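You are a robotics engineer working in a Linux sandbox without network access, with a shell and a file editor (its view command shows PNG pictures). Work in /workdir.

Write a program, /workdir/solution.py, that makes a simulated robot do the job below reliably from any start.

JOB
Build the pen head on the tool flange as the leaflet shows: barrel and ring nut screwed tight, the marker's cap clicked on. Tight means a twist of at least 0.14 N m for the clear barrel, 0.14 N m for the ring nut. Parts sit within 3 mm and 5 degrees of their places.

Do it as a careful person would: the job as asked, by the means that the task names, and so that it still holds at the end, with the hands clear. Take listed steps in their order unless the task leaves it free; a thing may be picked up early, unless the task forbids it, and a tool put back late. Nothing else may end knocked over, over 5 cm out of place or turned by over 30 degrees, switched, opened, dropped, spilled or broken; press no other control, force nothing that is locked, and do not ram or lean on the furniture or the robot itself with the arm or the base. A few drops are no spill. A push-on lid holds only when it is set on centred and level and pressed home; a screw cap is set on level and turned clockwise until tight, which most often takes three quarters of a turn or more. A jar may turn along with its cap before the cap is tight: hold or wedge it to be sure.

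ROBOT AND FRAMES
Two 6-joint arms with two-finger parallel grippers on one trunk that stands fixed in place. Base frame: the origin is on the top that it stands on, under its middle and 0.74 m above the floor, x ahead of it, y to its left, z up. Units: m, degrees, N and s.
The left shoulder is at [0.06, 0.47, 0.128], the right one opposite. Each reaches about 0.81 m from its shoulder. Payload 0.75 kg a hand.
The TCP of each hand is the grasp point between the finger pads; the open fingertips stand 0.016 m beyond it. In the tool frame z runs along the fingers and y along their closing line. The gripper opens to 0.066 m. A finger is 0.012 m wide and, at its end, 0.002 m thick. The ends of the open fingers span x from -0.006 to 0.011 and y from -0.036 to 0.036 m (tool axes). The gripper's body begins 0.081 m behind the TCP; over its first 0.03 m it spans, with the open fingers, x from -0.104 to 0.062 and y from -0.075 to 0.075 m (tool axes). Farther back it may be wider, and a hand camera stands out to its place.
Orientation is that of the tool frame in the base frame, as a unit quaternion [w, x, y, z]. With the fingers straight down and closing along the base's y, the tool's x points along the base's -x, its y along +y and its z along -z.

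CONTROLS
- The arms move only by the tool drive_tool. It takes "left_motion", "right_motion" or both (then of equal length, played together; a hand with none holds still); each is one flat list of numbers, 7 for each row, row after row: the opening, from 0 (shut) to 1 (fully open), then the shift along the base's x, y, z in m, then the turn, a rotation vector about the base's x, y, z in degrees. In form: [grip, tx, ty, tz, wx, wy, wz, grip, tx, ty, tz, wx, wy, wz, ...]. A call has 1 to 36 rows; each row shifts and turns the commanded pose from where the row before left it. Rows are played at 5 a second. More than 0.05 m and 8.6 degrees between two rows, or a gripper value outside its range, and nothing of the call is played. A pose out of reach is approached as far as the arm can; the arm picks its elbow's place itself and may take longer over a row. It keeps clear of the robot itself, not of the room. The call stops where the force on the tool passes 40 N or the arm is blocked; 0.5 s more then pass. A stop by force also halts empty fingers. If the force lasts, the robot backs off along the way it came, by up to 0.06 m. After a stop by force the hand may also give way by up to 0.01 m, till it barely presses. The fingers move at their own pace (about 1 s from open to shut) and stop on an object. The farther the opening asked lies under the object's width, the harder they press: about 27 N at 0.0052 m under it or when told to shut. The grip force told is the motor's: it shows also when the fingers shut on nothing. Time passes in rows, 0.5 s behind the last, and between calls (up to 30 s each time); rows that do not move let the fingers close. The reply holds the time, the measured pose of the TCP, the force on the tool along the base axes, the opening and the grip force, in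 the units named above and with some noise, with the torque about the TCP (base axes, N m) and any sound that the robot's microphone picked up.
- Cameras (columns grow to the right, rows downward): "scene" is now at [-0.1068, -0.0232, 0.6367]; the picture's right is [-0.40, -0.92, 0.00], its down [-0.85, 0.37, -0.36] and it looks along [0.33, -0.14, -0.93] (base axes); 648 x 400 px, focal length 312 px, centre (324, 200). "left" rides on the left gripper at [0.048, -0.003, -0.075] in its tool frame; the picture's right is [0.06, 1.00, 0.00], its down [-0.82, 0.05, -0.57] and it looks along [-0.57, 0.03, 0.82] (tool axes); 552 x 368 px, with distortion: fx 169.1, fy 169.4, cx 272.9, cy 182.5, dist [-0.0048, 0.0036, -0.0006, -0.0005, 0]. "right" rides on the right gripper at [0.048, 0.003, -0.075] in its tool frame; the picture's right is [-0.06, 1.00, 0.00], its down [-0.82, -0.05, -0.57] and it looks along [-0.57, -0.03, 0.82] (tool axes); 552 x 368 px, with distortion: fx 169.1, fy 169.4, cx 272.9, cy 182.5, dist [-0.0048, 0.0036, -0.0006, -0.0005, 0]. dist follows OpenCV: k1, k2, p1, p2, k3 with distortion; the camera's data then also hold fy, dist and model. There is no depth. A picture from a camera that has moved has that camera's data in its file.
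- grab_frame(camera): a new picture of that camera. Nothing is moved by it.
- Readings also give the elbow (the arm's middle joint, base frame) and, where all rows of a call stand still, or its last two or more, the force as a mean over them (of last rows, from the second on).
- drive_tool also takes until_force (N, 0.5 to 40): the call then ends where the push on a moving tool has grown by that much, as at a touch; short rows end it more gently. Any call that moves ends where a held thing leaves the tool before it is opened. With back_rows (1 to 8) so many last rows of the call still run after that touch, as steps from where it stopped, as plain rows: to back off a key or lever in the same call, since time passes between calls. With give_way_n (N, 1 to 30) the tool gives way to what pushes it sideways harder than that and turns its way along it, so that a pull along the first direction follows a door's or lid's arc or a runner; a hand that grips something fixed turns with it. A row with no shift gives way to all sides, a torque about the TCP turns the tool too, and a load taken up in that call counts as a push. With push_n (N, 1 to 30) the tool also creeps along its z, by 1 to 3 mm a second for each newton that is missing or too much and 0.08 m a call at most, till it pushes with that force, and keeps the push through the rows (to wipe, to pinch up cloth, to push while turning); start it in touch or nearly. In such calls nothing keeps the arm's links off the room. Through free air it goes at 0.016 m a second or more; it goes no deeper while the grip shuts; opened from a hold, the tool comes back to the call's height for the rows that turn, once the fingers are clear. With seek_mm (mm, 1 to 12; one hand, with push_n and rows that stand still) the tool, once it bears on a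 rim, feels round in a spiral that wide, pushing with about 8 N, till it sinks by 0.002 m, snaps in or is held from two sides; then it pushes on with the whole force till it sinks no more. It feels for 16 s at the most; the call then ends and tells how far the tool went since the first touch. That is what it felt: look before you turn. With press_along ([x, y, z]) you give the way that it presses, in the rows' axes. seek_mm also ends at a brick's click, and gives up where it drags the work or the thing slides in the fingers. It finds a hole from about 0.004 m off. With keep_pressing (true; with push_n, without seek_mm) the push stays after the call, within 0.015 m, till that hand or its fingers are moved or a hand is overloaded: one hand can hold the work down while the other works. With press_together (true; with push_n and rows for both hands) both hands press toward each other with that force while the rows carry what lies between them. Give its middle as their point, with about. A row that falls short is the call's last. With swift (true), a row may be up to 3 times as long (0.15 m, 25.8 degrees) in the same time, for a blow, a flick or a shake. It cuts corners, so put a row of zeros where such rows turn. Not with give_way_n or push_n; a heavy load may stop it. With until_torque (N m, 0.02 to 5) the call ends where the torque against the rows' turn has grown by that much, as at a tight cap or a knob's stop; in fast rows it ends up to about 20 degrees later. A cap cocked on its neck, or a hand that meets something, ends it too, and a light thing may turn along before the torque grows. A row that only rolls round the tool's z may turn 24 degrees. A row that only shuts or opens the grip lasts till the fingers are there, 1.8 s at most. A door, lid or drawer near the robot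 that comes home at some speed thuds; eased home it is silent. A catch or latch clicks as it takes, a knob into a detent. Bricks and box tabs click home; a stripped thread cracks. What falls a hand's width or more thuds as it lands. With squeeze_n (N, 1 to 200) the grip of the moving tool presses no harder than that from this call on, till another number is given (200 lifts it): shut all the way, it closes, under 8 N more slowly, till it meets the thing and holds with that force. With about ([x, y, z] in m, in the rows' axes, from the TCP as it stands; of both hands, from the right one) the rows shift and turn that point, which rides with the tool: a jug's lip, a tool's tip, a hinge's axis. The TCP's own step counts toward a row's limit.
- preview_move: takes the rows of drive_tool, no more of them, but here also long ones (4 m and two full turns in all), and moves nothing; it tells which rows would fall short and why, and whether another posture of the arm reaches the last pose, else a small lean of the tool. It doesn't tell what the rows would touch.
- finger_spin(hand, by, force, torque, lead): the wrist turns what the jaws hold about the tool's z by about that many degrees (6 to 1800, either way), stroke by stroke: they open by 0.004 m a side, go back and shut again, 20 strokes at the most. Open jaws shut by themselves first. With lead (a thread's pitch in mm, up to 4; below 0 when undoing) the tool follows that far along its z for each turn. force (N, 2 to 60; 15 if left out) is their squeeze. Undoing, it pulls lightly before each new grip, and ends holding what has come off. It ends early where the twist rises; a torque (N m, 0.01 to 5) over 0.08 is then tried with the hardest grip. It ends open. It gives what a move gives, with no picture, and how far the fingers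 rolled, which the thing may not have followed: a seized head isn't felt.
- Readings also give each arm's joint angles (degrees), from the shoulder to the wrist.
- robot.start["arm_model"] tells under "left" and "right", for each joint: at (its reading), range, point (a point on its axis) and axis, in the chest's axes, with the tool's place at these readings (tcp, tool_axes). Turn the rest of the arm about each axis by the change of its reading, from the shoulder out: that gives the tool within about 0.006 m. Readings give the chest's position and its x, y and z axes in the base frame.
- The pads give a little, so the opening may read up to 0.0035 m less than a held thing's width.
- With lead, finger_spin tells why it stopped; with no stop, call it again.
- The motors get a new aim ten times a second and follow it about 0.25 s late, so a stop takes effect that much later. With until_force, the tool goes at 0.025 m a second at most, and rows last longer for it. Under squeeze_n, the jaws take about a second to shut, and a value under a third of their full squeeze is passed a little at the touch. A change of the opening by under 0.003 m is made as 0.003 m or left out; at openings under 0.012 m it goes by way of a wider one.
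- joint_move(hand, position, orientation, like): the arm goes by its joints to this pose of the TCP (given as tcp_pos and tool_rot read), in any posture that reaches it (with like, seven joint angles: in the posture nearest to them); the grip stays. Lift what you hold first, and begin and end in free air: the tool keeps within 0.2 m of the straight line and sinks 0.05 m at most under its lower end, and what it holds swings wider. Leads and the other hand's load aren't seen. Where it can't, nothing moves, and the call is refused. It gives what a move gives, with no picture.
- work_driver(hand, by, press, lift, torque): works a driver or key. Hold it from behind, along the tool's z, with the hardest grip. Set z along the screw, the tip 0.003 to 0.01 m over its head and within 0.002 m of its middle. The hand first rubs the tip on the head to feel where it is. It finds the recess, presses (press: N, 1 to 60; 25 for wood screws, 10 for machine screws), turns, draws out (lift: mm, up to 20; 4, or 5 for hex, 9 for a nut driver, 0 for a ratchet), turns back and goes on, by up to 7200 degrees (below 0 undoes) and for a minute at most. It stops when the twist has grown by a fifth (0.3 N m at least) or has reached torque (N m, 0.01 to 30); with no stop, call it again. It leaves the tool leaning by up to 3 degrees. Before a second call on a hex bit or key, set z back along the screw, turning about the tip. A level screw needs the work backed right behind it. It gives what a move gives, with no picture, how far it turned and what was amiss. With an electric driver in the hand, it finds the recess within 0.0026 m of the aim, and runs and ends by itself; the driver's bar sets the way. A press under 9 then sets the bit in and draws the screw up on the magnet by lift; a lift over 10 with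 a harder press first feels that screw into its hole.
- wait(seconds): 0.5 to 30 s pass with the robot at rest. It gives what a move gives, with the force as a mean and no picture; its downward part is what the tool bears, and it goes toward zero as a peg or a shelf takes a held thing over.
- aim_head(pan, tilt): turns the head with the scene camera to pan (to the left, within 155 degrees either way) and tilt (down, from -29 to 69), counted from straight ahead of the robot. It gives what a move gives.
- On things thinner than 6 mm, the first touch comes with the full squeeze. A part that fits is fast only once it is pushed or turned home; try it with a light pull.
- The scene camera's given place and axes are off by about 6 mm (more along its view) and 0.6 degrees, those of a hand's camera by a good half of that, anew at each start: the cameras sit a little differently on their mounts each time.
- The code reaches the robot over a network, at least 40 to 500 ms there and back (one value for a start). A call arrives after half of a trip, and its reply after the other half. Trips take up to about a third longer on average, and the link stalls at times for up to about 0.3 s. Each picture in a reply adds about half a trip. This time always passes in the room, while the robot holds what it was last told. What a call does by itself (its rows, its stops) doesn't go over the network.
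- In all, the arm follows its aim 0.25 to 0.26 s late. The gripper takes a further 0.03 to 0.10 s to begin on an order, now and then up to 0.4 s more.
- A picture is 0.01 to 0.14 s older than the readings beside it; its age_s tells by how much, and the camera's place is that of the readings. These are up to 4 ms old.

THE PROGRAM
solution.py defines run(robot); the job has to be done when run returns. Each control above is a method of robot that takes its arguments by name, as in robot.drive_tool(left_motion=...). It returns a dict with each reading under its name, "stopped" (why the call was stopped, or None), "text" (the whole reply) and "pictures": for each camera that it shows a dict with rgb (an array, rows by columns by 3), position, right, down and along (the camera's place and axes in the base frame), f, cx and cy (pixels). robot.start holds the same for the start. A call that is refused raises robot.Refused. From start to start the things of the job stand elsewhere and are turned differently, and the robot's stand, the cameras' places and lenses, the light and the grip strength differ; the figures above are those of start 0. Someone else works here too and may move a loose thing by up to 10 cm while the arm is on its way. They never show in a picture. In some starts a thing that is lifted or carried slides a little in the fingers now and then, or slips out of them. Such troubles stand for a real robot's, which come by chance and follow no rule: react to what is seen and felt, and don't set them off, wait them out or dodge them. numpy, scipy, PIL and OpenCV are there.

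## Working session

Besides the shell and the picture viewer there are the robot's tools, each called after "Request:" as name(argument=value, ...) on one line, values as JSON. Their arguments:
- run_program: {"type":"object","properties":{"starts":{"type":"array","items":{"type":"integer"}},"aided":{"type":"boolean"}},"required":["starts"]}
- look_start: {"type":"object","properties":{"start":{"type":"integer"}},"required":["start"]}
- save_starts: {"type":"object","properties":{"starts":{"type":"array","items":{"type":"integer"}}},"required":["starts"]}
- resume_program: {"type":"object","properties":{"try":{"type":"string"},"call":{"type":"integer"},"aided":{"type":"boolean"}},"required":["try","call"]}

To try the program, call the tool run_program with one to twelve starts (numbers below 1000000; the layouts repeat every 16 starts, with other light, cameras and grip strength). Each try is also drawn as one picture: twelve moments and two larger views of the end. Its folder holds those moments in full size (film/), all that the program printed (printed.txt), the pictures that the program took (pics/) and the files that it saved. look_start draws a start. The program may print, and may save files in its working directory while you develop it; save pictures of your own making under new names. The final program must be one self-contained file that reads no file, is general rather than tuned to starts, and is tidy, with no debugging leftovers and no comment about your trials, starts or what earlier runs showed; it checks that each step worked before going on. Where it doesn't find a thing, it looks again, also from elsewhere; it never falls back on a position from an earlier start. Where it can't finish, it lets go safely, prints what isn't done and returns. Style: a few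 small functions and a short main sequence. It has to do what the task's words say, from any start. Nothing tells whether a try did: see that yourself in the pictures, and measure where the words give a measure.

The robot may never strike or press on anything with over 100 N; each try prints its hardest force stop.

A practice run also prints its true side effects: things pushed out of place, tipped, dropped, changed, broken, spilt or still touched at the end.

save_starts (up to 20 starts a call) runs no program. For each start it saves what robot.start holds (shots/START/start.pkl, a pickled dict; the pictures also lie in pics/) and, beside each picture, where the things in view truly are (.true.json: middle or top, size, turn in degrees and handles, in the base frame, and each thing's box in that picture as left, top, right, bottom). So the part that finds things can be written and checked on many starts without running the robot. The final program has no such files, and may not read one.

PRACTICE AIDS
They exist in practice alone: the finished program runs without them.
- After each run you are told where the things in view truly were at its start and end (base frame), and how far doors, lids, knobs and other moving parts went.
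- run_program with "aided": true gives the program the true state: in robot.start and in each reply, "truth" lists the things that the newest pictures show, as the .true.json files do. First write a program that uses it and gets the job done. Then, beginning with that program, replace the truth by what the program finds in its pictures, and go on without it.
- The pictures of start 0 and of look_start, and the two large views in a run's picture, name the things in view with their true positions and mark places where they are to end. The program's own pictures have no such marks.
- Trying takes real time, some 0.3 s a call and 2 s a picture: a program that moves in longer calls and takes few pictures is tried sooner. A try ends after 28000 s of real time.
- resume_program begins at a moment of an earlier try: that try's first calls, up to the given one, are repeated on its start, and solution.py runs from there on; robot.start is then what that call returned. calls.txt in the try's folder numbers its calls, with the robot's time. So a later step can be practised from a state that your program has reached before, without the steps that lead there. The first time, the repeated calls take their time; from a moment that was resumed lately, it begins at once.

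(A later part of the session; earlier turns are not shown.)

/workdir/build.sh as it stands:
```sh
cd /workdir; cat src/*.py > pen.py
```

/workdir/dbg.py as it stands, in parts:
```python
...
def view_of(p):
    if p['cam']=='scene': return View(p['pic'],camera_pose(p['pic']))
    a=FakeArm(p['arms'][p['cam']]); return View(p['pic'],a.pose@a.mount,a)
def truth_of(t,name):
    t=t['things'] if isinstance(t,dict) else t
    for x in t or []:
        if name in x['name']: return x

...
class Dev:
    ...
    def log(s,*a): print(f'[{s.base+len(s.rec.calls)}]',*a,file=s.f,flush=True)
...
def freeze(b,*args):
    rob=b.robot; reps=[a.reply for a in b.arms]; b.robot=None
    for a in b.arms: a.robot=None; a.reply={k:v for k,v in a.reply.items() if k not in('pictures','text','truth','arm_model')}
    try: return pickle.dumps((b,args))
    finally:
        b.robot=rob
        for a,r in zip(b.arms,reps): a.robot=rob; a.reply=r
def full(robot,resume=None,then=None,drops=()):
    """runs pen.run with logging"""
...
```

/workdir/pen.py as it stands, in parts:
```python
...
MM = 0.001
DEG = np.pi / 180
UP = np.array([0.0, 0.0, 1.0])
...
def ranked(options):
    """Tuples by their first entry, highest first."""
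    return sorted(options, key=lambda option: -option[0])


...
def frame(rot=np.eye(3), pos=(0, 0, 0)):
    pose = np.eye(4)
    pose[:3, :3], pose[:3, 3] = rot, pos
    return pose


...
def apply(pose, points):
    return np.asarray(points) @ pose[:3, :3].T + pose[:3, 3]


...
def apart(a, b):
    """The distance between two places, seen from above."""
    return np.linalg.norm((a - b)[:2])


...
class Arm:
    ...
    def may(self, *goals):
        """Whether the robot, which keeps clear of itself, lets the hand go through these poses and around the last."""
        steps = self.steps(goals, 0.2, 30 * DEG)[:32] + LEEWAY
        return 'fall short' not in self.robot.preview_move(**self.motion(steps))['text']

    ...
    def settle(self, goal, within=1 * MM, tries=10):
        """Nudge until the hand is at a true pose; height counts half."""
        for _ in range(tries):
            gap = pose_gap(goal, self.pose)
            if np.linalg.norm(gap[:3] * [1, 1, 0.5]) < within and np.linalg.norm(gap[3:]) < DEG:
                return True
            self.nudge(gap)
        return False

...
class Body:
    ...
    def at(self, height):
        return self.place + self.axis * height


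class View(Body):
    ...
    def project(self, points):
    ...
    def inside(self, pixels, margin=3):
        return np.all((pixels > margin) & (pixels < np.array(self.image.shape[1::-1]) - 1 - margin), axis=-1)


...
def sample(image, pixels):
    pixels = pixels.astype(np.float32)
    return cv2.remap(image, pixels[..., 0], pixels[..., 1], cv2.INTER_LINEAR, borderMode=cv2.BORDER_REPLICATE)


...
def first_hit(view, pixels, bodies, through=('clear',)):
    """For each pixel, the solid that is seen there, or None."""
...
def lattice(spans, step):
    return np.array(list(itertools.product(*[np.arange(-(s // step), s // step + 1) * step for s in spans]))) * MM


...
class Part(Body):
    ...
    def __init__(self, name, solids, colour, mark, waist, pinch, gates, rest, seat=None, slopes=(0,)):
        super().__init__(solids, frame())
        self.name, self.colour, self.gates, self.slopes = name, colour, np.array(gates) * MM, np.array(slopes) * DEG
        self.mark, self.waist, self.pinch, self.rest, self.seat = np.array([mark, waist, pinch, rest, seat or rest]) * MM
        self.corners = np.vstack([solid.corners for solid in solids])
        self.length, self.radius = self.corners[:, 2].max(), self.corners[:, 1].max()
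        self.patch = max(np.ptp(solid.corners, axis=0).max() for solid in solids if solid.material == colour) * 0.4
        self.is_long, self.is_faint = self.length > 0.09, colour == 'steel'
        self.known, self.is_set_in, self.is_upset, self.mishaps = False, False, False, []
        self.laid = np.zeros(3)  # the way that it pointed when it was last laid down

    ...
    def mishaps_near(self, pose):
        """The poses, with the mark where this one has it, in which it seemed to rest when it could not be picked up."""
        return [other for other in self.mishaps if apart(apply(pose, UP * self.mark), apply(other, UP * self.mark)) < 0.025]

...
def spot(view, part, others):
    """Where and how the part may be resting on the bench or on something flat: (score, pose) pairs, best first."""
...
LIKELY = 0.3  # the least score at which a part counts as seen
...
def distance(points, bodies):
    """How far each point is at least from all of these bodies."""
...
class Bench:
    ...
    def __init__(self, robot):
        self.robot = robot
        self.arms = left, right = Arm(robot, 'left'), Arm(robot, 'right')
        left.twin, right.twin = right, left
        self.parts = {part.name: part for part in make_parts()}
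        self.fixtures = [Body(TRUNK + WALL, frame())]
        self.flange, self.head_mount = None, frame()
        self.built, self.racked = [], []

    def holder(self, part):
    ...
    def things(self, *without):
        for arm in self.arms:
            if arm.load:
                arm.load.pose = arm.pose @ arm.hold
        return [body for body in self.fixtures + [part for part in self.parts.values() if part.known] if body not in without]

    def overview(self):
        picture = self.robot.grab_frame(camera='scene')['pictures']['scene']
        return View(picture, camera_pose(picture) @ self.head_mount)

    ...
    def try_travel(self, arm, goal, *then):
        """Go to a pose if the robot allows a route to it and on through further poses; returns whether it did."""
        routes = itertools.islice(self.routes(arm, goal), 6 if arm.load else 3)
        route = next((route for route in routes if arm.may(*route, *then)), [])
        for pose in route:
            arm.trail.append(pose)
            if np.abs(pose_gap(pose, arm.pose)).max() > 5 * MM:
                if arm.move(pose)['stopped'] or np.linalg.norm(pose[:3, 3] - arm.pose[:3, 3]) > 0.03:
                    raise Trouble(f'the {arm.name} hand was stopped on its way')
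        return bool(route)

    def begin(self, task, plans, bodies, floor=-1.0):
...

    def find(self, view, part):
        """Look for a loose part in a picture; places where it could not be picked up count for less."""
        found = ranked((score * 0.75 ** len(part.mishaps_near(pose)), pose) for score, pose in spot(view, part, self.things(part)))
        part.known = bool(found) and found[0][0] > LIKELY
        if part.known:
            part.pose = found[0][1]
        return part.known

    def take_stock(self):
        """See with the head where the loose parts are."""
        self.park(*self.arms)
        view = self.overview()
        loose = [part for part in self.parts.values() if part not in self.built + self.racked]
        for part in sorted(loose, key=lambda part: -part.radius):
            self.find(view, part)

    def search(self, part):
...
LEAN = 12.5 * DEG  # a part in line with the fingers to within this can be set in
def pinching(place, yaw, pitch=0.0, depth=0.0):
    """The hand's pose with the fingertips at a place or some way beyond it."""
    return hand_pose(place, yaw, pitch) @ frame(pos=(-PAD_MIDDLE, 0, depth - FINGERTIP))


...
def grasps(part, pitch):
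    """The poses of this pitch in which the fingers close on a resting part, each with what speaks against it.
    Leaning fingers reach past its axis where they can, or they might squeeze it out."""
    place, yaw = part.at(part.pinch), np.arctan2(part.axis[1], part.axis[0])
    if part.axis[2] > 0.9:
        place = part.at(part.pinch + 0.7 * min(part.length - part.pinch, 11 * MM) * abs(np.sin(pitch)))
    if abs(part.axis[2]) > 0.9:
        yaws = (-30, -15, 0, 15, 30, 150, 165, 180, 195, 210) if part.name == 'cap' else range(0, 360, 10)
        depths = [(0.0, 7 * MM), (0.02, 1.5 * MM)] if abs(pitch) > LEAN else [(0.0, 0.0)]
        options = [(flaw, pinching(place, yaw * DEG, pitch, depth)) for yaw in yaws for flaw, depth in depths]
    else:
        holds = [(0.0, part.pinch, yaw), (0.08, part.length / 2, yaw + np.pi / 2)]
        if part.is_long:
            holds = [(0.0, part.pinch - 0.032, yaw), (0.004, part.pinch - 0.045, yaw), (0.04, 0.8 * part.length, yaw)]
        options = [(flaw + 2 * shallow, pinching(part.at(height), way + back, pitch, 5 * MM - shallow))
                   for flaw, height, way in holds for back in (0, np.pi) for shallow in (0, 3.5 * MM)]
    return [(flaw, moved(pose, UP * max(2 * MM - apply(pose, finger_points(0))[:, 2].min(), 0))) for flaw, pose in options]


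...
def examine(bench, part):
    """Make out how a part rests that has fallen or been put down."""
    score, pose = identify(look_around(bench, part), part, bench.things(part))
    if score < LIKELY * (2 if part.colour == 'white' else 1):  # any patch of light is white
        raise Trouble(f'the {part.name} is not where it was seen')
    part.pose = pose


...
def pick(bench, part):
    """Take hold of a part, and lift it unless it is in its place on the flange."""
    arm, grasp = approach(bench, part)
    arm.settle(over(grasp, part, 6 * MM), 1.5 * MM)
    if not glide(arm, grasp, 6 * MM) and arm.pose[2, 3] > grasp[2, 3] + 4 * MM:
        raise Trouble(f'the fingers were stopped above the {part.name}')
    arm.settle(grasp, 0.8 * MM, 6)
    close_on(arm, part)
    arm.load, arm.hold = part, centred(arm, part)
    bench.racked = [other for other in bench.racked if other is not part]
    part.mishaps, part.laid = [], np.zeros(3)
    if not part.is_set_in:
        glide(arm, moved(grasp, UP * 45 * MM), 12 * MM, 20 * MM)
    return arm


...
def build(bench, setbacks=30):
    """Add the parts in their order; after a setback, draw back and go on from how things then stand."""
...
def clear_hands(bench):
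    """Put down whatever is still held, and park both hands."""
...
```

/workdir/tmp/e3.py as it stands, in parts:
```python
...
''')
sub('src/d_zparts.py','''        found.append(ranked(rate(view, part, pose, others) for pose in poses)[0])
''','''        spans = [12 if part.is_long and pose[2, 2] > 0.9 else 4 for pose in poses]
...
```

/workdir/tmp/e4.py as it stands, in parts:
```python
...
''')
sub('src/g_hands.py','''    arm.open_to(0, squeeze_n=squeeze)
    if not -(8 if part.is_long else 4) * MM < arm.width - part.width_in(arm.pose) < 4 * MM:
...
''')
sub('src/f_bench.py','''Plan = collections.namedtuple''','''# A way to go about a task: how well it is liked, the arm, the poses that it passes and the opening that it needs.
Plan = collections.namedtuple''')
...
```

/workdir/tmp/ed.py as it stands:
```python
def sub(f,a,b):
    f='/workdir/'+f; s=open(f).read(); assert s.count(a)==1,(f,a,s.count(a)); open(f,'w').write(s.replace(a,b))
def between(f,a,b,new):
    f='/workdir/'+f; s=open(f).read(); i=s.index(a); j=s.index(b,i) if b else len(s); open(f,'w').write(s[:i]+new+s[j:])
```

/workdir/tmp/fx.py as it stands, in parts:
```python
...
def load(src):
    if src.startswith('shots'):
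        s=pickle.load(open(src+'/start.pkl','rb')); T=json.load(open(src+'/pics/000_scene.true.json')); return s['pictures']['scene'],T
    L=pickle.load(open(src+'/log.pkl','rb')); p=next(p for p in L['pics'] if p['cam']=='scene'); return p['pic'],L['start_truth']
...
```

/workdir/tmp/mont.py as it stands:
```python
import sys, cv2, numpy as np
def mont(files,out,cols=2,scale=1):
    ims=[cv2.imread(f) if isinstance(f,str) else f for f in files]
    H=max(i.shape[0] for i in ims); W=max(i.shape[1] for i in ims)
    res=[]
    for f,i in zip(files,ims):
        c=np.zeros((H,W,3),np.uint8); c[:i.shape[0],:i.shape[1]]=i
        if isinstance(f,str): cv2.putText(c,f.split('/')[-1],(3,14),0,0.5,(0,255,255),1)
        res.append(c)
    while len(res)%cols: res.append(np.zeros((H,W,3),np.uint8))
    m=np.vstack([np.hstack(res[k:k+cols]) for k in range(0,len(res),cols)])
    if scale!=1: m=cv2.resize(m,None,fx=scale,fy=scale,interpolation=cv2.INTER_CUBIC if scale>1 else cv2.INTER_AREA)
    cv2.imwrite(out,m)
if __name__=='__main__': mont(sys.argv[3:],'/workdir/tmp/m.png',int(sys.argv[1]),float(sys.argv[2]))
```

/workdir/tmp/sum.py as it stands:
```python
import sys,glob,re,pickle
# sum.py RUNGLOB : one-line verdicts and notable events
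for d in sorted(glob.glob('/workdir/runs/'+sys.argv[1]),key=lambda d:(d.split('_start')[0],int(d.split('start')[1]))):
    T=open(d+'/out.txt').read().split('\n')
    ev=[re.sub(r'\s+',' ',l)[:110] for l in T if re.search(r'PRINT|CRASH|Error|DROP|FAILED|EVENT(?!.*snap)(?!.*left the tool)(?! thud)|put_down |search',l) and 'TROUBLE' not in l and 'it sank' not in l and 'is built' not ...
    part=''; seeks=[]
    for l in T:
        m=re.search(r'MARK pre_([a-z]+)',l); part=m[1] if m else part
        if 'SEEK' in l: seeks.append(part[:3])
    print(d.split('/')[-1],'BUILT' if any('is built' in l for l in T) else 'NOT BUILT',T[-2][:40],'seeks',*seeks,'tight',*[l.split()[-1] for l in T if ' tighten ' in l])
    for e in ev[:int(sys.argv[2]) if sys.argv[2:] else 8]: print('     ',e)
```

```bash
cd /workdir && cp -r src old/src_ctx9 && cat > tmp/e1.py <<'E'
import sys; sys.path[:0]=['tmp']
from ed import *
sub('src/f_bench.py','''        route = next((route for route in routes if arm.may(*route, *then)), [])
        for pose in route:
''','''        route = next((route for route in routes if arm.may(*route)), None)
        if route is None or then and not arm.may(*route, *then):
            return False
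        for pose in route:
''')
sub('src/f_bench.py','''        return bool(route)
''','''        return True
''')
sub('src/g_hands.py','''    Leaning fingers reach past its axis where they can, or they might squeeze it out."""''','''    Leaning fingers reach past its axis where they can, or they might squeeze it out; in a tight spot, the edges
    of the pads will do."""''')
sub('src/g_hands.py','''        depths = [(0.0, 7 * MM), (0.02, 1.5 * MM)] if abs(pitch) > LEAN else [(0.0, 0.0)]
        options = [(flaw, pinching(place, yaw * DEG, pitch, depth)) for yaw in yaws for flaw, depth in depths]
''','''        reaches = [(0.0, 0, 7), (0.02, 0, 1.5), (0.04, -5, 1.5)] if abs(pitch) > LEAN else [(0.0, 0, 0), (0.04, -5, 0)]
        options = [(flaw, pinching(place, yaw * DEG, pitch) @ frame(pos=(x * MM, 0, z * MM)))
                   for yaw in yaws for flaw, x, z in reaches]
''')
sub('src/g_hands.py','''    if score < LIKELY * (2 if part.colour == 'white' else 1):  # any patch of light is white
''','''    is_buried = distance(apply(pose, [UP * part.length / 2]), bench.fixtures)[0] < 4 * MM
    if is_buried or score < LIKELY * (2 if part.colour == 'white' else 1):  # any patch of light is white
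''')
E
python tmp/e1.py && sh build.sh && wc -l pen.py && cat tmp/solution_nom.py && cp tmp/solution_nom.py solution.py
```

```text
1615 pen.py
import sys; sys.path[:0]=['/workdir','/workdir/tmp']
import dbg
def run(robot): dbg.full(robot)
```

Request:
run_program(starts=[793,809,825,841], aided=true)

```text
start 793: the program ran to its end; ended at 1434 s after 2074 calls; force stops 0; side effects: none; picture: runs/060_start793/film.png
truly, at the start (base frame, m): long spring middle [0.135, 0.184, 0.012], turned -130.0 degrees; brass plunger middle [0.088, 0.107, 0.012], turned 111.0 degrees; purple ink marker middle [0.147, -0.2, 0.068], turned -90.0 degrees; guide bush middle [0.158, 0.081, 0.008], turned 36.0 degrees; clear barrel middle [0.088, -0.15, 0.017], turned -65.0 degrees; ring nut middle [0.108, -0.358, 0.01], turned 6.0 degrees; purple marker cap middle [0.148, -0.26, 0.057], turned -90.0 degrees; leaflet middle [0.348, -0.01, 0.133], turned -89.0 degrees
truly, at the end (base frame, m): long spring middle [0.117, -0.03, 0.044], turned -90.0 degrees; brass plunger middle [0.117, -0.03, 0.068], turned 161.0 degrees; purple ink marker middle [0.117, -0.03, 0.126], turned -129.0 degrees; clear barrel middle [0.117, -0.03, 0.072], turned 8.0 degrees; ring nut middle [0.117, -0.03, 0.125], turned -28.0 degrees; purple marker cap middle [0.118, -0.03, 0.179], turned -89.0 degrees; leaflet middle [0.348, -0.01, 0.133], turned -89.0 degrees; light switch rocker middle [0.435, -0.63, 0.403], turned to 7.0 degrees (shut -7.0, open 7.0)
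truly, parts that move: light switch rocker turns from -7 (shut) to 7 (open) degrees: 7 at the start, 7 to 7 on the way, 7 at the end
The pen head is built.

start 809: the program ran to its end; ended at 1625 s after 1722 calls; force stops 0; side effects: none; picture: runs/060_start809/film.png
truly, at the start (base frame, m): long spring middle [0.135, 0.184, 0.012], turned -130.0 degrees; brass plunger middle [0.088, 0.107, 0.012], turned 111.0 degrees; purple ink marker middle [0.147, -0.2, 0.068], turned -90.0 degrees; guide bush middle [0.158, 0.081, 0.008], turned 36.0 degrees; clear barrel middle [0.088, -0.15, 0.017], turned -65.0 degrees; ring nut middle [0.108, -0.358, 0.01], turned 6.0 degrees; purple marker cap middle [0.148, -0.26, 0.057], turned -90.0 degrees; leaflet middle [0.348, -0.01, 0.133], turned -89.0 degrees
truly, at the end (base frame, m): long spring middle [0.116, -0.03, 0.044], turned -100.0 degrees; brass plunger middle [0.117, -0.03, 0.068], turned -83.0 degrees; purple ink marker middle [0.117, -0.029, 0.126], turned -129.0 degrees; clear barrel middle [0.117, -0.03, 0.072], turned 7.0 degrees; ring nut middle [0.117, -0.03, 0.125], turned -9.0 degrees; purple marker cap middle [0.118, -0.029, 0.179], turned -90.0 degrees; leaflet middle [0.348, -0.01, 0.133], turned -89.0 degrees; light switch rocker middle [0.435, -0.63, 0.403], turned to 7.0 degrees (shut -7.0, open 7.0)
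truly, parts that move: light switch rocker turns from -7 (shut) to 7 (open) degrees: 7 at the start, 7 to 7 on the way, 7 at the end
The pen head is built.

start 825: the program ran to its end; ended at 1355 s after 1911 calls; force stops 0; side effects: none; picture: runs/060_start825/film.png
truly, at the start (base frame, m): long spring middle [0.135, 0.184, 0.012], turned -130.0 degrees; brass plunger middle [0.088, 0.107, 0.012], turned 111.0 degrees; purple ink marker middle [0.147, -0.2, 0.068], turned -90.0 degrees; guide bush middle [0.158, 0.081, 0.008], turned 36.0 degrees; clear barrel middle [0.088, -0.15, 0.017], turned -65.0 degrees; ring nut middle [0.108, -0.358, 0.01], turned 6.0 degrees; purple marker cap middle [0.148, -0.26, 0.057], turned -90.0 degrees
truly, at the end (base frame, m): long spring middle [0.117, -0.03, 0.044], turned -91.0 degrees; brass plunger middle [0.117, -0.029, 0.068], turned 167.0 degrees; purple ink marker middle [0.117, -0.03, 0.126], turned -131.0 degrees; clear barrel middle [0.117, -0.03, 0.072], turned -5.0 degrees; ring nut middle [0.117, -0.03, 0.125], turned -59.0 degrees; purple marker cap middle [0.118, -0.03, 0.179], turned -89.0 degrees; leaflet middle [0.348, -0.01, 0.133], turned -89.0 degrees; light switch rocker middle [0.435, -0.63, 0.403], turned to 7.0 degrees (shut -7.0, open 7.0)
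truly, parts that move: light switch rocker turns from -7 (shut) to 7 (open) degrees: 7 at the start, 7 to 7 on the way, 7 at the end
The pen head is built.

start 841: the program ran to its end; ended at 1588 s after 1545 calls; force stops 0; side effects: none; picture: runs/060_start841/film.png
truly, at the start (base frame, m): long spring middle [0.135, 0.184, 0.012], turned -130.0 degrees; brass plunger middle [0.088, 0.107, 0.012], turned 111.0 degrees; purple ink marker middle [0.147, -0.2, 0.068], turned -90.0 degrees; guide bush middle [0.158, 0.081, 0.008], turned 36.0 degrees; clear barrel middle [0.088, -0.15, 0.017], turned -65.0 degrees; ring nut middle [0.108, -0.358, 0.01], turned 6.0 degrees; purple marker cap middle [0.148, -0.26, 0.057], turned -90.0 degrees; leaflet middle [0.348, -0.01, 0.133], turned -89.0 degrees
truly, at the end (base frame, m): long spring middle [0.116, -0.03, 0.044], turned -92.0 degrees; brass plunger middle [0.118, -0.03, 0.068], turned 162.0 degrees; purple ink marker middle [0.117, -0.03, 0.126], turned -132.0 degrees; clear barrel middle [0.117, -0.03, 0.072], turned 8.0 degrees; ring nut middle [0.117, -0.03, 0.125], turned -12.0 degrees; purple marker cap middle [0.118, -0.03, 0.179], turned -90.0 degrees; leaflet middle [0.348, -0.01, 0.133], turned -89.0 degrees; light switch rocker middle [0.435, -0.63, 0.403], turned to 7.0 degrees (shut -7.0, open 7.0)
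truly, parts that move: light switch rocker turns from -7 (shut) to 7 (open) degrees: 7 at the start, 7 to 7 on the way, 7 at the end
The pen head is built.
```

```bash
cd /workdir && cp pen.py solution.py; python tmp/sum.py '060*' 14 | cut -c1-200; for r in runs/060*; do echo $r; grep "take the nut\|nut s0.* t0$" $r/out.txt | cut -c1-150 | head -7; done
```

```text
060_start793 BUILT [2074] END real 995s cpu 321s seeks tight 0.42 0.25
      [1823] put_down right
060_start809 BUILT [1722] END real 933s cpu 297s seeks spr tight 0.32 0.32
      [111] PRINT Setback: the plunger slipped out of the fingers.
      [177] put_down left
      [235] put_down left
      [1466] PRINT Setback: the nut is no longer where it was seen.
060_start825 BUILT [1911] END real 942s cpu 309s seeks mar tight 0.51 0.31
      [1647] put_down right
      [1681] PRINT Setback: the nut is no longer where it was seen.
060_start841 BUILT [1545] END real 874s cpu 250s seeks mar tight 0.47 0.33
      [1281] PRINT Setback: the nut is no longer where it was seen.
runs/060_start793
[1044]     begin take the nut: right n487 [ 121. -350.   24.] yaw250 pitch-10
[1045]   fit62 nut s0.75 [ -10.2 -329.    -0.4] ax[-0. -0.] T[  -9.3 -328.    -0. ] t0
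[1809]     begin take the nut: right n764 [ 119. -347.   22.] yaw250 pitch-15
[1811]   fit63 nut s0.69 [ -10.7 -329.4   -0.3] ax[-0. -0.] T[  -9.3 -328.    -0. ] t0
[1859]     begin take the nut: right n4 [  61. -238.   23.] yaw270 pitch-0
[1860]   fit64 nut s0.67 [ -65.2 -210.7   -1.6] ax[-4.4 -0.4] T[ -64.5 -210.9   -0. ] t0
[1863]     begin take the nut: right n3 [  60. -236.   22.] yaw270 pitch-0
runs/060_start809
[1465]     begin take the nut: right n772 [ 124. -350.   22.] yaw250 pitch-15
[1502]     begin take the nut: right n4 [ 171. -367.   23.] yaw230 pitch-5
[1503]   fit63 nut s0.64 [  44.  -340.9   -2. ] ax[0.1 4.1] T[  43.7 -338.7   -0. ] t0
[1506]     begin take the nut: right n3 [ 172. -365.   22.] yaw230 pitch-5
[1509]   fit64 nut s0.69 [  43.3 -340.4   -1.4] ax[0.1 4. ] T[  43.7 -338.7   -0. ] t0
runs/060_start825
[1262]     begin take the nut: right n739 [ 122. -351.   22.] yaw250 pitch-15
[1263]   fit54 nut s0.70 [ -10.4 -329.4   -1.1] ax[-0. -0.] T[  -9.3 -328.    -0. ] t0
[1636]     begin take the nut: right n373 [ 118. -352.   22.] yaw250 pitch-15
[1638]   fit55 nut s0.73 [ -10.7 -329.4   -1.3] ax[-0. -0.] T[  -9.3 -328.    -0. ] t0
[1680]     begin take the nut: right n4 [  61. -237.   24.] yaw270 pitch-0
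[1710]     begin take the nut: right n4 [  75. -168.   22.] yaw270 pitch-0
[1711]   fit56 nut s0.76 [ -52.9 -142.9   -3.2] ax[0.2 4.1] T[ -51.3 -143.7   -0. ] t0
runs/060_start841
[1280]     begin take the nut: right n754 [ 120. -349.   22.] yaw250 pitch-15
[1311]     begin take the nut: right n4 [  96. -288.   23.] yaw230 pitch5
[1312]   fit56 nut s0.76 [ -29.2 -260.3   -1.1] ax[-0.5 -4.4] T[ -28.2 -260.2   -0. ] t0
[1315]     begin take the nut: right n3 [  96. -288.   24.] yaw230 pitch5
[1319]   fit57 nut s0.86 [ -29.6 -261.2   -1.5] ax[-0.5 -4.4] T[ -28.2 -260.2   -0. ] t0
```

```bash
cd /workdir && cat > solution.py <<'E'
import sys; sys.path[:0]=['/workdir','/workdir/tmp']
import dbg
def run(robot): dbg.full(robot,resume=('057_start651','pre_spring_99'))
E
```

```text
(no output)
```

Request:
resume_program(try="057_start651", call=99, aided=true)

```text
start 651: the program ran to its end; ended at 1720 s after 975 calls; force stops 0; side effects: none; picture: runs/061_start651/film.png
truly, at the start (base frame, m): long spring middle [0.023, 0.102, 0.012], turned 55.0 degrees; brass plunger middle [0.048, 0.261, 0.012], turned -1.0 degrees; purple ink marker middle [0.147, -0.2, 0.068], turned -90.0 degrees; guide bush middle [-0.028, -0.084, 0.008], turned -31.0 degrees; clear barrel middle [0.111, 0.109, 0.017], turned 160.0 degrees; ring nut middle [0.053, -0.167, 0.01], turned 40.0 degrees; purple marker cap middle [0.148, -0.26, 0.057], turned -90.0 degrees; leaflet middle [0.339, -0.085, 0.133], turned -91.0 degrees
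truly, at the end (base frame, m): long spring middle [0.063, 0.039, 0.008], turned 45.0 degrees; brass plunger middle [0.048, 0.261, 0.012], turned -1.0 degrees; purple ink marker middle [0.147, -0.2, 0.068], turned -90.0 degrees; guide bush middle [-0.028, -0.084, 0.008], turned -31.0 degrees; clear barrel middle [0.111, 0.109, 0.017], turned 160.0 degrees; ring nut middle [0.053, -0.167, 0.01], turned 40.0 degrees; purple marker cap middle [0.148, -0.26, 0.057], turned -90.0 degrees; leaflet middle [0.339, -0.085, 0.133], turned -91.0 degrees
truly, parts that move: light switch rocker turns from -7 (shut) to 7 (open) degrees: 7 at the start, 7 to 7 on the way, 7 at the end
```

```bash
cd /workdir && cp pen.py solution.py; grep -v "find \(nut\|barrel\|bush\|plunger\)\|glide\|back_off\|MARK\|locate\|TROUBLE\|look at" runs/061_start651/out.txt | cut -c1-150 | head -110; tail -5 runs/061_start651/out.txt
```

```text
[100]     find spring [  56.8 -278.8    8.1] ax[40.5 40.5] T[-62.8  60.5   8. ] t90
[108]     identify 0.63
[108] PRINT Setback: the spring is not where it was seen.
[111]     find spring [-47.7  60.3   8.1] ax[-28.6  49.6] T[-48.3  58.6   8. ] t90
[120]     identify 0.55
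[120]     examine spring n9 [-48.8  58.7   8.1] ax[-40.5  40.5] z0.00 T[-45.8  60.5   8. ] t90
[120] pick  spring
[124]     begin take the spring: left n4 [70. 42. 17.] yaw225 pitch-25
[125]   fit1 spring s0.49 [-44.5  65.1   6.9] ax[-40.1  40.9] T[-45.9  60.4   8.3] t90
[130]     begin take the spring: left n5 [71. 45. 19.] yaw44 pitch20
[133]     settle True n3 gap[0.4 0.3 1.8] 0.2
[134]   fit2 spring s0.43 [-48.6  60.    6.3] ax[-41.1  39.5] T[-45.7  60.7   9.3] t90
[137]     begin take the spring: left n3 [67. 40. 19.] yaw46 pitch20
[140]     settle True n3 gap[ 0.6 -0.9  0.6] 0.5
[141]   fit3 spring s0.43 [-50.4  58.    6.4] ax[-43.8  36.5] T[-45.1  61.4   9.1] t90
[146]     begin take the spring: left n5 [65. 38. 19.] yaw50 pitch20
[147]     STALL left [66. 36. 55.] yaw51 pitch20
[147] PRINT Setback: the left arm is in its own way.
[153]     find spring [  56.8 -278.8    8.1] ax[40.5 40.5] T[-62.8  60.5   8. ] t90
[161]     identify 0.36
[161] PRINT Setback: the spring is not where it was seen.
[164]     find spring [-185.3  506.6    8.1] ax[55.3 14.8] T[-65.9  65.9   8. ] t90
[235]     identify 0.24
[235] PRINT Setback: the spring is not where it was seen.
[238]     find spring [-187.3 -453.4    8.1] ax[55.3 14.8] T[-65.9  65.9   8. ] t90
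[315]     identify 0.27
[315] PRINT Setback: the spring is not where it was seen.
[318]     find spring NOT FOUND
[318] search  spring
[321]     find spring [ -89.7 -120.6   28.1] ax[ 0.  57.3] T[-54.3  57.    8. ] t90
[333]     identify 0.71
[333]     examine spring n10 [ -63.9 -140.6    8.1] ax[-40.5  40.5] z0.00 T[-45.8  60.5   8. ] t90
[333] pick  spring
[333] PRINT Setback: no room to take the spring.
[336]     find spring NOT FOUND
[336] search  spring
[339]     find spring [ -83.9 -134.9   -0. ] ax[0. 0.] T[-54.3  69.   -4. ] t90
[349]     identify 0.35
[349]     examine spring n8 [ -89.2 -127.9    8.1] ax[ 28.6 -49.6] z0.00 T[-60.3  79.4   8. ] t90
[349] pick  spring
[353]     begin take the spring: right n4 [  40. -168.   18.] yaw210 pitch5
[354] PRINT Setback: the spring is no longer where it was seen.
[372]     find spring NOT FOUND
[372] search  spring
[375]     find spring [-103.7  403.7    8.1] ax[57.3  0. ] T[-66.3  69.    8. ] t90
[393]     identify 0.40
[393]     examine spring n16 [-95.4 401.9   8.1] ax[-40.5  40.5] z0.00 T[-45.8  60.5   8. ] t90
[393] pick  spring
[393] PRINT Setback: no room to take the spring.
[396]     find spring NOT FOUND
[396] search  spring
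[399]     find spring [ -89.6 -115.2   28.1] ax[ 0.  57.3] T[-54.3  57.    8. ] t90
[411]     identify 0.44
[411]     examine spring n10 [ -79.4 -126.7    8.1] ax[55.3 14.8] z0.00 T[-65.9  65.9   8. ] t90
[411] pick  spring
[415]     begin take the spring: right n4 [  54. -151.   18.] yaw285 pitch-0
[416] PRINT Setback: the spring is no longer where it was seen.
[434]     find spring NOT FOUND
[434] search  spring
[437]     find spring [ -89.7 -120.6   28.1] ax[ 0.  57.3] T[-54.3  57.    8. ] t90
[450]     identify 0.19
[450] PRINT Setback: the spring is not where it was seen.
[453]     find spring [ 37.4 483.3   8.1] ax[-14.8 -55.3] T[-51.2  80.6   8. ] t90
[476]     identify 0.46
[476]     examine spring n23 [ 31.3 459.2   8.1] ax[ 0.  57.3] z0.00 T[-54.3  57.    8. ] t90
[476] pick  spring
[476] PRINT Setback: no room to take the spring.
[479]     find spring NOT FOUND
[479] search  spring
[482]     find spring [-54.3  67.5  -0. ] ax[0. 0.] T[-54.3  69.   -4. ] t90
[492]     identify 0.51
[492]     examine spring n8 [-62.6  79.    8.1] ax[ 28.6 -49.6] z0.00 T[-60.3  79.4   8. ] t90
[492] pick  spring
[496]     begin take the spring: left n4 [69. 41. 20.] yaw30 pitch25
[497] PRINT Setback: the spring is no longer where it was seen.
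[503]     find spring NOT FOUND
[503] search  spring
[506]     find spring [ -38.4 -160.6   -0. ] ax[0. 0.] T[-54.3  69.   -4. ] t90
[516]     identify 0.35
[516]     examine spring n8 [ -55.2 -159.     8.1] ax[28.6 49.6] z0.00 T[-60.3  58.6   8. ] t90
[516] pick  spring
[520]     begin take the spring: right n4 [  72. -177.   18.] yaw330 pitch-0
[521] PRINT Setback: the spring is no longer where it was seen.
[539]     find spring NOT FOUND
[539] search  spring
[542]     find spring [ -89.7 -118.7   28.1] ax[ 0.  57.3] T[-54.3  57.    8. ] t90
[555]     identify 0.48
[555]     examine spring n11 [ -82.1 -125.2    8.1] ax[ 49.6 -28.6] z0.00 T[-64.7  75.    8. ] t90
[555] pick  spring
[555] PRINT Setback: no room to take the spring.
[558]     find spring NOT FOUND
[558] search  spring
[561]     find spring NOT FOUND
[564]     find spring NOT FOUND
[567]     find spring NOT FOUND
[570]     find spring [ -4.3 -47.2   8.1] ax[ 55.3 -14.8] T[-65.9  72.1   8. ] t90
[585]     identify 0.36
[585]     examine spring n13 [ -5.8 -41.9  35.7] ax[40.2 27.6] z0.52 T[-62.7  63.2   1.7] t90
[585] pick  spring
[589]     begin take the spring: left n4 [132. -61.  49.] yaw34 pitch50
[590] PRINT Setback: the spring is no longer where it was seen.
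[596]     find spring NOT FOUND
[596] search  spring
[599]     find spring [ -91.5 -127.    28.1] ax[ 0.  57.3] T[-54.3  57.    8. ] t90
[611]     identify 0.26
[611] PRINT Setback: the spring is not where it was seen.
[614]     find spring NOT FOUND
[614] search  spring
[617]     find spring NOT FOUND
[620]     find spring NOT FOUND
[1069]   TROUBLE in pick : the fingers were stopped above the spring
[1069] PRINT Setback: the fingers were stopped above the spring.
[1069] back_off 
[1074]     glide True n0 gap[0. 0. 0.] f[0.0, 1.0, 1.0]
[1074] END real 1007s cpu 624s
```

```bash
cd /workdir && cat tmp/slips.py | head -30; for g in 039 041 047 048 055 060; do for r in runs/${g}_*; do f=$r/out.txt; [ -f $f ] || f=$r/printed.txt; grep -h "Setback" $f | sed 's/.*Setback/Setback/' | sort -u; done; done | sort | uniq -c | sort -rn; ls -d runs/{039,041,047,048,055,060}_* | wc -l
```

```text
import sys,glob,pickle,os,numpy as np
sys.path[:0]=['/workdir']; import pen
np.set_printoptions(suppress=True,precision=0)
n=0
for d in sorted(sum([glob.glob('runs/'+g) for g in sys.argv[1:]],[])):
    if not os.path.exists(d+'/out.txt'): continue
    T=open(d+'/out.txt').read()
    if 'DROP' in T or 'survey' not in T: continue
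    n+=1
    for l in T.split('\n'):
        if 'PRINT' in l and 'slipped' in l:
            L=pickle.load(open(d+'/log.pkl','rb')); c=int(l[1:l.index(']')]); name=l.split('the ')[1].split()[0]; k,a,r,tag=L['calls'][c-1]
            h='left' if 'left_motion' in a else 'right'; rows=np.reshape(a[h+'_motion'],(-1,7))
            t=[x for p in L['pics'] if p['call']>c for x in (p['truth'] or []) if ('ink' if name=='marker' else name) in x['name']][:1]
            print(d[5:],c,name,tag,len(rows),'rows',rows[:,1:4].sum(0)*1000,(r['stopped'] or '')[11:17],'at',np.array(r[h+'_tcp_pos'])*1000,'->',t and (np.array(t[0]['centre'])*1000,t[0]['tilt']))
print(n,'runs')
      7 Setback: the nut is no longer where it was seen.
      4 Setback: the spring is no longer where it was seen.
      4 Setback: the plunger is no longer where it was seen.
      4 Setback: the bush is no longer where it was seen.
      3 Setback: the plunger slipped out of the fingers.
      2 Setback: the barrel is no longer where it was seen.
      1 Setback: the nut sits askew in the fingers.
      1 Setback: the marker is not in its stand.
      1 Setback: the fingers missed the cap.
      1 Setback: the fingers missed the bush.
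      1 Setback: the cap is not in its stand.
      1 Setback: the cap is no longer where it was seen.
      1 Setback: the cap does not get upright.
      1 Setback: the bush is not where it was seen.
      1 Setback: the barrel slipped out of the fingers.
      1 Setback: no room to take the nut.
      1 Setback: no room to take the bush.
52
```

```bash
cd /workdir && timeout 500 python tmp/slips.py '0[2-6]*' | cut -c1-200 | tail -40
```

```text
020_start4 132 plunger set_in 5 rows [ 0.  1. 68.] row 5  at [141. 169. 143.] -> (array([108., 172.,  11.]), 90)
026_start1 109 plunger set_in 5 rows [-0. -0. 67.] row 5  at [146. 141. 140.] -> (array([39., 58., 11.]), 90)
026_start1 193 plunger put_down 20 rows [-40.  -6. -11.] row 14 at [ 87. 259.  65.] -> (array([108., 292.,  11.]), 90)
026_start1 453 plunger set_in 11 rows [ 108. -239.   27.] row 7  at [ 86. 110.  92.] -> (array([ 20., 163.,  11.]), 90)
026_start9 437 bush set_in 11 rows [ -17. -268.   -6.] row 11 at [120. -25. 235.] -> (array([117., -30., 122.]), 0)
027_start11 406 bush put_down 16 rows [  37. -168.  -11.] row 9  at [  -0. -186.   73.] -> (array([  -6., -157.,   13.]), 64)
027_start14 170 barrel pick 3 rows [ 2. -1. 12.] row 3  at [ 99. 149.  49.] -> (array([ 95., 157.,  17.]), 92)
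029_start21 101 plunger pick 20 rows [50. 40. 90.] row 7  at [ 53. 239. 109.] -> (array([ 36., 276.,  11.]), 90)
039_start103 104 plunger set_in 5 rows [ 0. -0. 67.] row 1  at [ -47. -199.   82.] -> (array([ -17., -192.,   11.]), 90)
039_start107 115 plunger set_in 13 rows [  72. -290.   29.] row 4  at [ 71. 161.  85.] -> (array([ 57., 221.,  12.]), 0)
045_start230 64 spring pass_gate 8 rows [0. 0. 0.]  at [119.  17.  79.] -> (array([101., 201.,  12.]), 0)
045_start231 68 spring pass_gate 8 rows [0. 0. 0.]  at [124. -26.  95.] -> (array([189.,  60.,   8.]), 90)
045_start231 364 barrel pick 3 rows [-0.  1. 12.] row 1  at [ 44. 167.  52.] -> (array([ 37., 158.,  17.]), 92)
049_start606 439 bush set_in 9 rows [181.  -5.  90.] row 4  at [  49. -240.  184.] -> (array([ -42., -255.,    8.]), 180)
057_start649 172 barrel hand_over 29 rows [ 48. 211. 135.] row 1  at [  93. -152.   76.] -> (array([  80., -165.,   17.]), 92)
060_start809 111 plunger pick 3 rows [-0.  1. 12.] row 1  at [ 82. 104.  66.] -> (array([114., 108.,  11.]), 90)
84 runs
```

```bash
cd /workdir && cat > tmp/df.py <<'E'
import sys; sys.path[:0]=['/workdir']
from dbg import *
import multiprocessing as mp
def one(run):
    out=[]
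    try: L=pickle.load(open(run+'/log.pkl','rb')); b=pickle.load(open(run+'/ck_pre_plunger.pkl','rb'))[0]
    except Exception as e: return out
    S=[p for p in L['pics'] if p['cam']=='scene']; T0=L['start_truth']
    m=truth_of(T0,'ink'); sh=b.flange.place-np.array([0.1173,m['centre'][1]+0.17,0])
    def V(p): v=view_of(p); v.pose=v.pose@b.head_mount; return v
    first=V(S[1]); seen=[]
    def ch(v,place):
        px=v.project(place+lattice((6,6,0),2))
        d=np.linalg.norm(sample(v.image,px[None])-sample(first.image,px[None]),axis=-1)[0]
        return d.mean(),np.percentile(d,80),np.mean([h is not None for h in first_hit(v,px,b.fixtures)])
    for p in S[2:]:
        v=V(p)
        for part in b.parts.values():
            k='ink' if part.name=='marker' else part.name; t=truth_of(p['truth'],k); t0=truth_of(T0,k)
            if not t or not t0: continue
            c=np.array(t['centre'])
            if apart(c,np.array(t0['centre']))<0.025 or apart(c+sh,b.flange.place)<0.01 or any(n==part.name and apart(c,x)<0.005 for n,x in seen): continue
            seen.append((part.name,c)); out.append(('T',part.name,*ch(v,c+sh),run[5:],p['call']))
    v=V(S[-1]); rng=np.random.default_rng(0); cs=[np.array(t['centre'])+sh for t in S[-1]['truth']+T0]
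    for _ in range(150):
        x=np.array([rng.uniform(-0.08,0.25),rng.uniform(-0.38,0.38),0.008])
        if min(apart(x,c) for c in cs)>0.07: out.append(('F','',*ch(v,x),run[5:],0))
    return out
if __name__=='__main__':
    R=sum(mp.Pool(2).map(one,sorted(glob.glob('runs/05[567]*')+glob.glob('runs/042*'))),[])
    for r in sorted([r for r in R if r[0]=='T'],key=lambda r:r[2])[:14]: print(r[1],np.round(r[2:5],1),r[5:])
    print(sum(r[0]=='T' for r in R))
    F=np.array([r[2:5] for r in R if r[0]=='F']); F=F[F[:,2]<0.7]; print(len(F),np.percentile(F[:,:2],[50,90,95,99],axis=0))
E
timeout 550 python tmp/df.py
```

```text
plunger [2.1 2.2 0. ] ('042_start214', 126)
plunger [3.1 4.5 0. ] ('056_start640', 375)
plunger [ 8.2 11.6  0.9] ('056_start645', 520)
barrel [17.  21.2  0. ] ('057_start654', 179)
barrel [19.6 22.2  0. ] ('055_start619', 57)
barrel [24.  29.7  0. ] ('042_start219', 89)
barrel [30.1 36.3  0. ] ('042_start219', 177)
barrel [35.6 41.4  0. ] ('042_start220', 145)
barrel [38.2 56.1  0. ] ('042_start215', 366)
barrel [39.5 45.4  0. ] ('057_start652', 122)
spring [40.9 57.6  0. ] ('056_start641', 67)
barrel [42.3 70.9  0. ] ('042_start212', 379)
spring [43.  60.3  0. ] ('055_start601', 58)
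bush [43.9 62.7  0. ] ('042_start215', 642)
116
2853 [[ 2.01  2.83]
 [ 3.69  5.19]
 [ 4.59  6.47]
 [12.63 16.77]]
```

```bash
cd /workdir && grep -n "^\[12[67]\]" runs/042_start214/out.txt | cut -c1-150; grep -n "^\[37[56]\]" runs/056_start640/out.txt | cut -c1-150; python - <<'E'
import sys; sys.path[:0]=['/workdir']
from dbg import *
for run,c in (('042_start214',126),('056_start640',375)):
    L=pickle.load(open('runs/'+run+'/log.pkl','rb'))
    p=[p for p in L['pics'] if p['call']==c][0]; print(truth_of(p['truth'],'plunger'))
E
```

```text
58:[126]     find nut [-131.5 -123.5    0.1] ax[0. 0.] T[-131.3 -123.    -0.1] t0
59:[126]     find barrel [-60.9  79.7  18.5] ax[56.9 -6. ] T[-62.   78.2  18.7] t92
60:[126]     find bush [-103.5 -211.5    0.1] ax[0. 0.] T[-104.3 -208.    -0.1] t0
61:[126]     find plunger NOT FOUND
62:[126] search  plunger
179:[375]     find nut [-104.3 -101.1    0.1] ax[0. 0.] T[-104.3  -99.    -0.1] t0
180:[375]     find barrel [102.7 -12.7  18.5] ax[-38.3 -42.6] T[101.1 -12.9  18.7] t92
181:[375]     find bush [ -87.3 -195.1    0.1] ax[0. 0.] T[ -87.3 -191.    -0.1] t0
182:[375]     find plunger NOT FOUND
183:[375] search  plunger
{'name': 'brass plunger', 'centre': [-1.3, 0.471, -0.729], 'size': [0.021, 0.021, 0.024], 'yaw': -71.0, 'tilt': 90, 'foot_top_z': [-0.742, -0.717]}
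{'name': 'brass plunger', 'centre': [-0.358, 0.236, -0.728], 'size': [0.021, 0.021, 0.024], 'yaw': -88.0, 'tilt': 0, 'foot_top_z': [-0.74, -0.716]}
```

```bash
cd /workdir && cat > tmp/e2.py <<'E'
import sys; sys.path[:0]=['tmp']
from ed import *
sub('src/f_bench.py','''        self.built, self.racked = [], []
''','''        self.built, self.racked, self.overviews = [], [], []
''')
sub('src/f_bench.py','''    def find(self, view, part):
        """Look for a loose part in a picture; places where it could not be picked up count for less."""
        found = ranked((score * 0.75 ** len(part.mishaps_near(pose)), pose) for score, pose in spot(view, part, self.things(part)))
''','''    def may_be_at(self, part, place):
        """A part that has been taken up can only be back where it was, out of the head's sight, or where the head's
        picture has changed."""
        first, last = self.overviews[0], self.overviews[-1]
        pixels = last.project(place + lattice((6, 6, 0), 2))
        hidden = first_hit(last, pixels, self.things(part)).astype(bool) | ~last.inside(pixels)
        change = np.linalg.norm(sample(last.image - first.image, pixels[None]), axis=-1)
        return not part.taken_at or apart(place, part.taken_at[0]) < 0.03 or hidden.mean() > 0.7 or change.mean() > 10

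    def find(self, view, part):
        """Look for a loose part in a picture; places where it could not be picked up count for less."""
        found = ranked((score * 0.75 ** len(part.mishaps_near(pose)), pose) for score, pose in spot(view, part, self.things(part))
                       if self.may_be_at(part, apply(pose, UP * part.mark)))
''')
sub('src/f_bench.py','''        view = self.overview()
        loose = [part for part in self.parts.values() if part not in self.built + self.racked]
        for part in sorted(loose, key=lambda part: -part.radius):
            self.find(view, part)
''','''        self.overviews.append(self.overview())
        loose = [part for part in self.parts.values() if part not in self.built + self.racked]
        for part in sorted(loose, key=lambda part: -part.radius):
            self.find(self.overviews[-1], part)
''')
sub('src/d_zparts.py','''        self.known, self.is_set_in, self.is_upset, self.mishaps = False, False, False, []
''','''        self.known, self.is_set_in, self.is_upset = False, False, False
        self.mishaps, self.taken_at = [], []
''')
sub('src/g_hands.py','''    part.mishaps, part.laid = [], np.zeros(3)
''','''    part.mishaps, part.laid = [], np.zeros(3)
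    part.taken_at.append(part.at(part.mark))
''')
E
python tmp/e2.py && sh build.sh && wc -l pen.py && awk 'length>132' pen.py | wc -l; awk '{print length}' pen.py | sort -n | tail -3; cat tmp/solution_dev.py
```

```text
1627 pen.py
0
128
128
130
import sys; sys.path[:0]=['/workdir','/workdir/tmp']
import dbg
def run(robot): dbg.full(robot, drops='spring plunger barrel marker bush nut cap'.split())
```

```bash
cd /workdir && cat > tmp/e3.py <<'E'
import sys; sys.path[:0]=['tmp']
from ed import *
sub('src/f_bench.py','''        self.overviews.append(self.overview())
''','''        self.overviews[1:] = [self.overview()]  # the first is kept
''')
sub('dbg.py','''    rob=b.robot; reps=[a.reply for a in b.arms]; b.robot=None
''','''    rob=b.robot; reps=[a.reply for a in b.arms]; b.robot=None; ov=getattr(b,'overviews',[]); b.overviews=ov[:1] if args and isinstance(args[0],int) else []
''')
sub('dbg.py','''        b.robot=rob
        for a,r''','''        b.robot=rob; b.overviews=ov
        for a,r''')
E
python tmp/e3.py && sh build.sh && python -c "
x=[]; x[1:]=[1]; print(x); x[1:]=[2]; print(x); x[1:]=[3]; print(x)" && cat > solution.py <<'E'
import sys; sys.path[:0]=['/workdir','/workdir/tmp']
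import dbg, pen
from dbg import *
def then(d,b):
    L=pickle.load(open(last('057_start651')+'/log.pkl','rb')); v=view_of([p for p in L['pics'] if p['cam']=='scene'][1]); v.pose=v.pose@b.head_mount
    b.overviews=[v]; b.parts['spring'].taken_at=[b.flange.place+[-0.096,0.133,0.012]]
    pen.build(b); pen.clear_hands(b)
def run(robot): dbg.full(robot,resume=('057_start651','pre_spring_99'),then=then)
E
```

```text
[1]
[1, 2]
[1, 3]
```

Request:
resume_program(try="057_start651", call=99, aided=true)

```text
start 651: the program ran to its end; ended at 1840 s after 1299 calls; force stops 0; side effects: none; picture: runs/062_start651/film.png
truly, at the start (base frame, m): long spring middle [0.023, 0.102, 0.012], turned 55.0 degrees; brass plunger middle [0.048, 0.261, 0.012], turned -1.0 degrees; purple ink marker middle [0.147, -0.2, 0.068], turned -90.0 degrees; guide bush middle [-0.028, -0.084, 0.008], turned -31.0 degrees; clear barrel middle [0.111, 0.109, 0.017], turned 160.0 degrees; ring nut middle [0.053, -0.167, 0.01], turned 40.0 degrees; purple marker cap middle [0.148, -0.26, 0.057], turned -90.0 degrees; leaflet middle [0.339, -0.085, 0.133], turned -91.0 degrees
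truly, at the end (base frame, m): long spring middle [0.117, -0.03, 0.044], turned -9.0 degrees; brass plunger middle [0.118, -0.03, 0.068], turned 59.0 degrees; purple ink marker middle [0.117, -0.03, 0.126], turned -132.0 degrees; clear barrel middle [0.117, -0.03, 0.072], turned -21.0 degrees; ring nut middle [0.117, -0.03, 0.125], turned -21.0 degrees; purple marker cap middle [0.118, -0.03, 0.179], turned -90.0 degrees; leaflet middle [0.339, -0.085, 0.133], turned -91.0 degrees; light switch rocker middle [0.435, -0.63, 0.403], turned to 7.0 degrees (shut -7.0, open 7.0)
truly, parts that move: light switch rocker turns from -7 (shut) to 7 (open) degrees: 7 at the start, 7 to 7 on the way, 7 at the end
```

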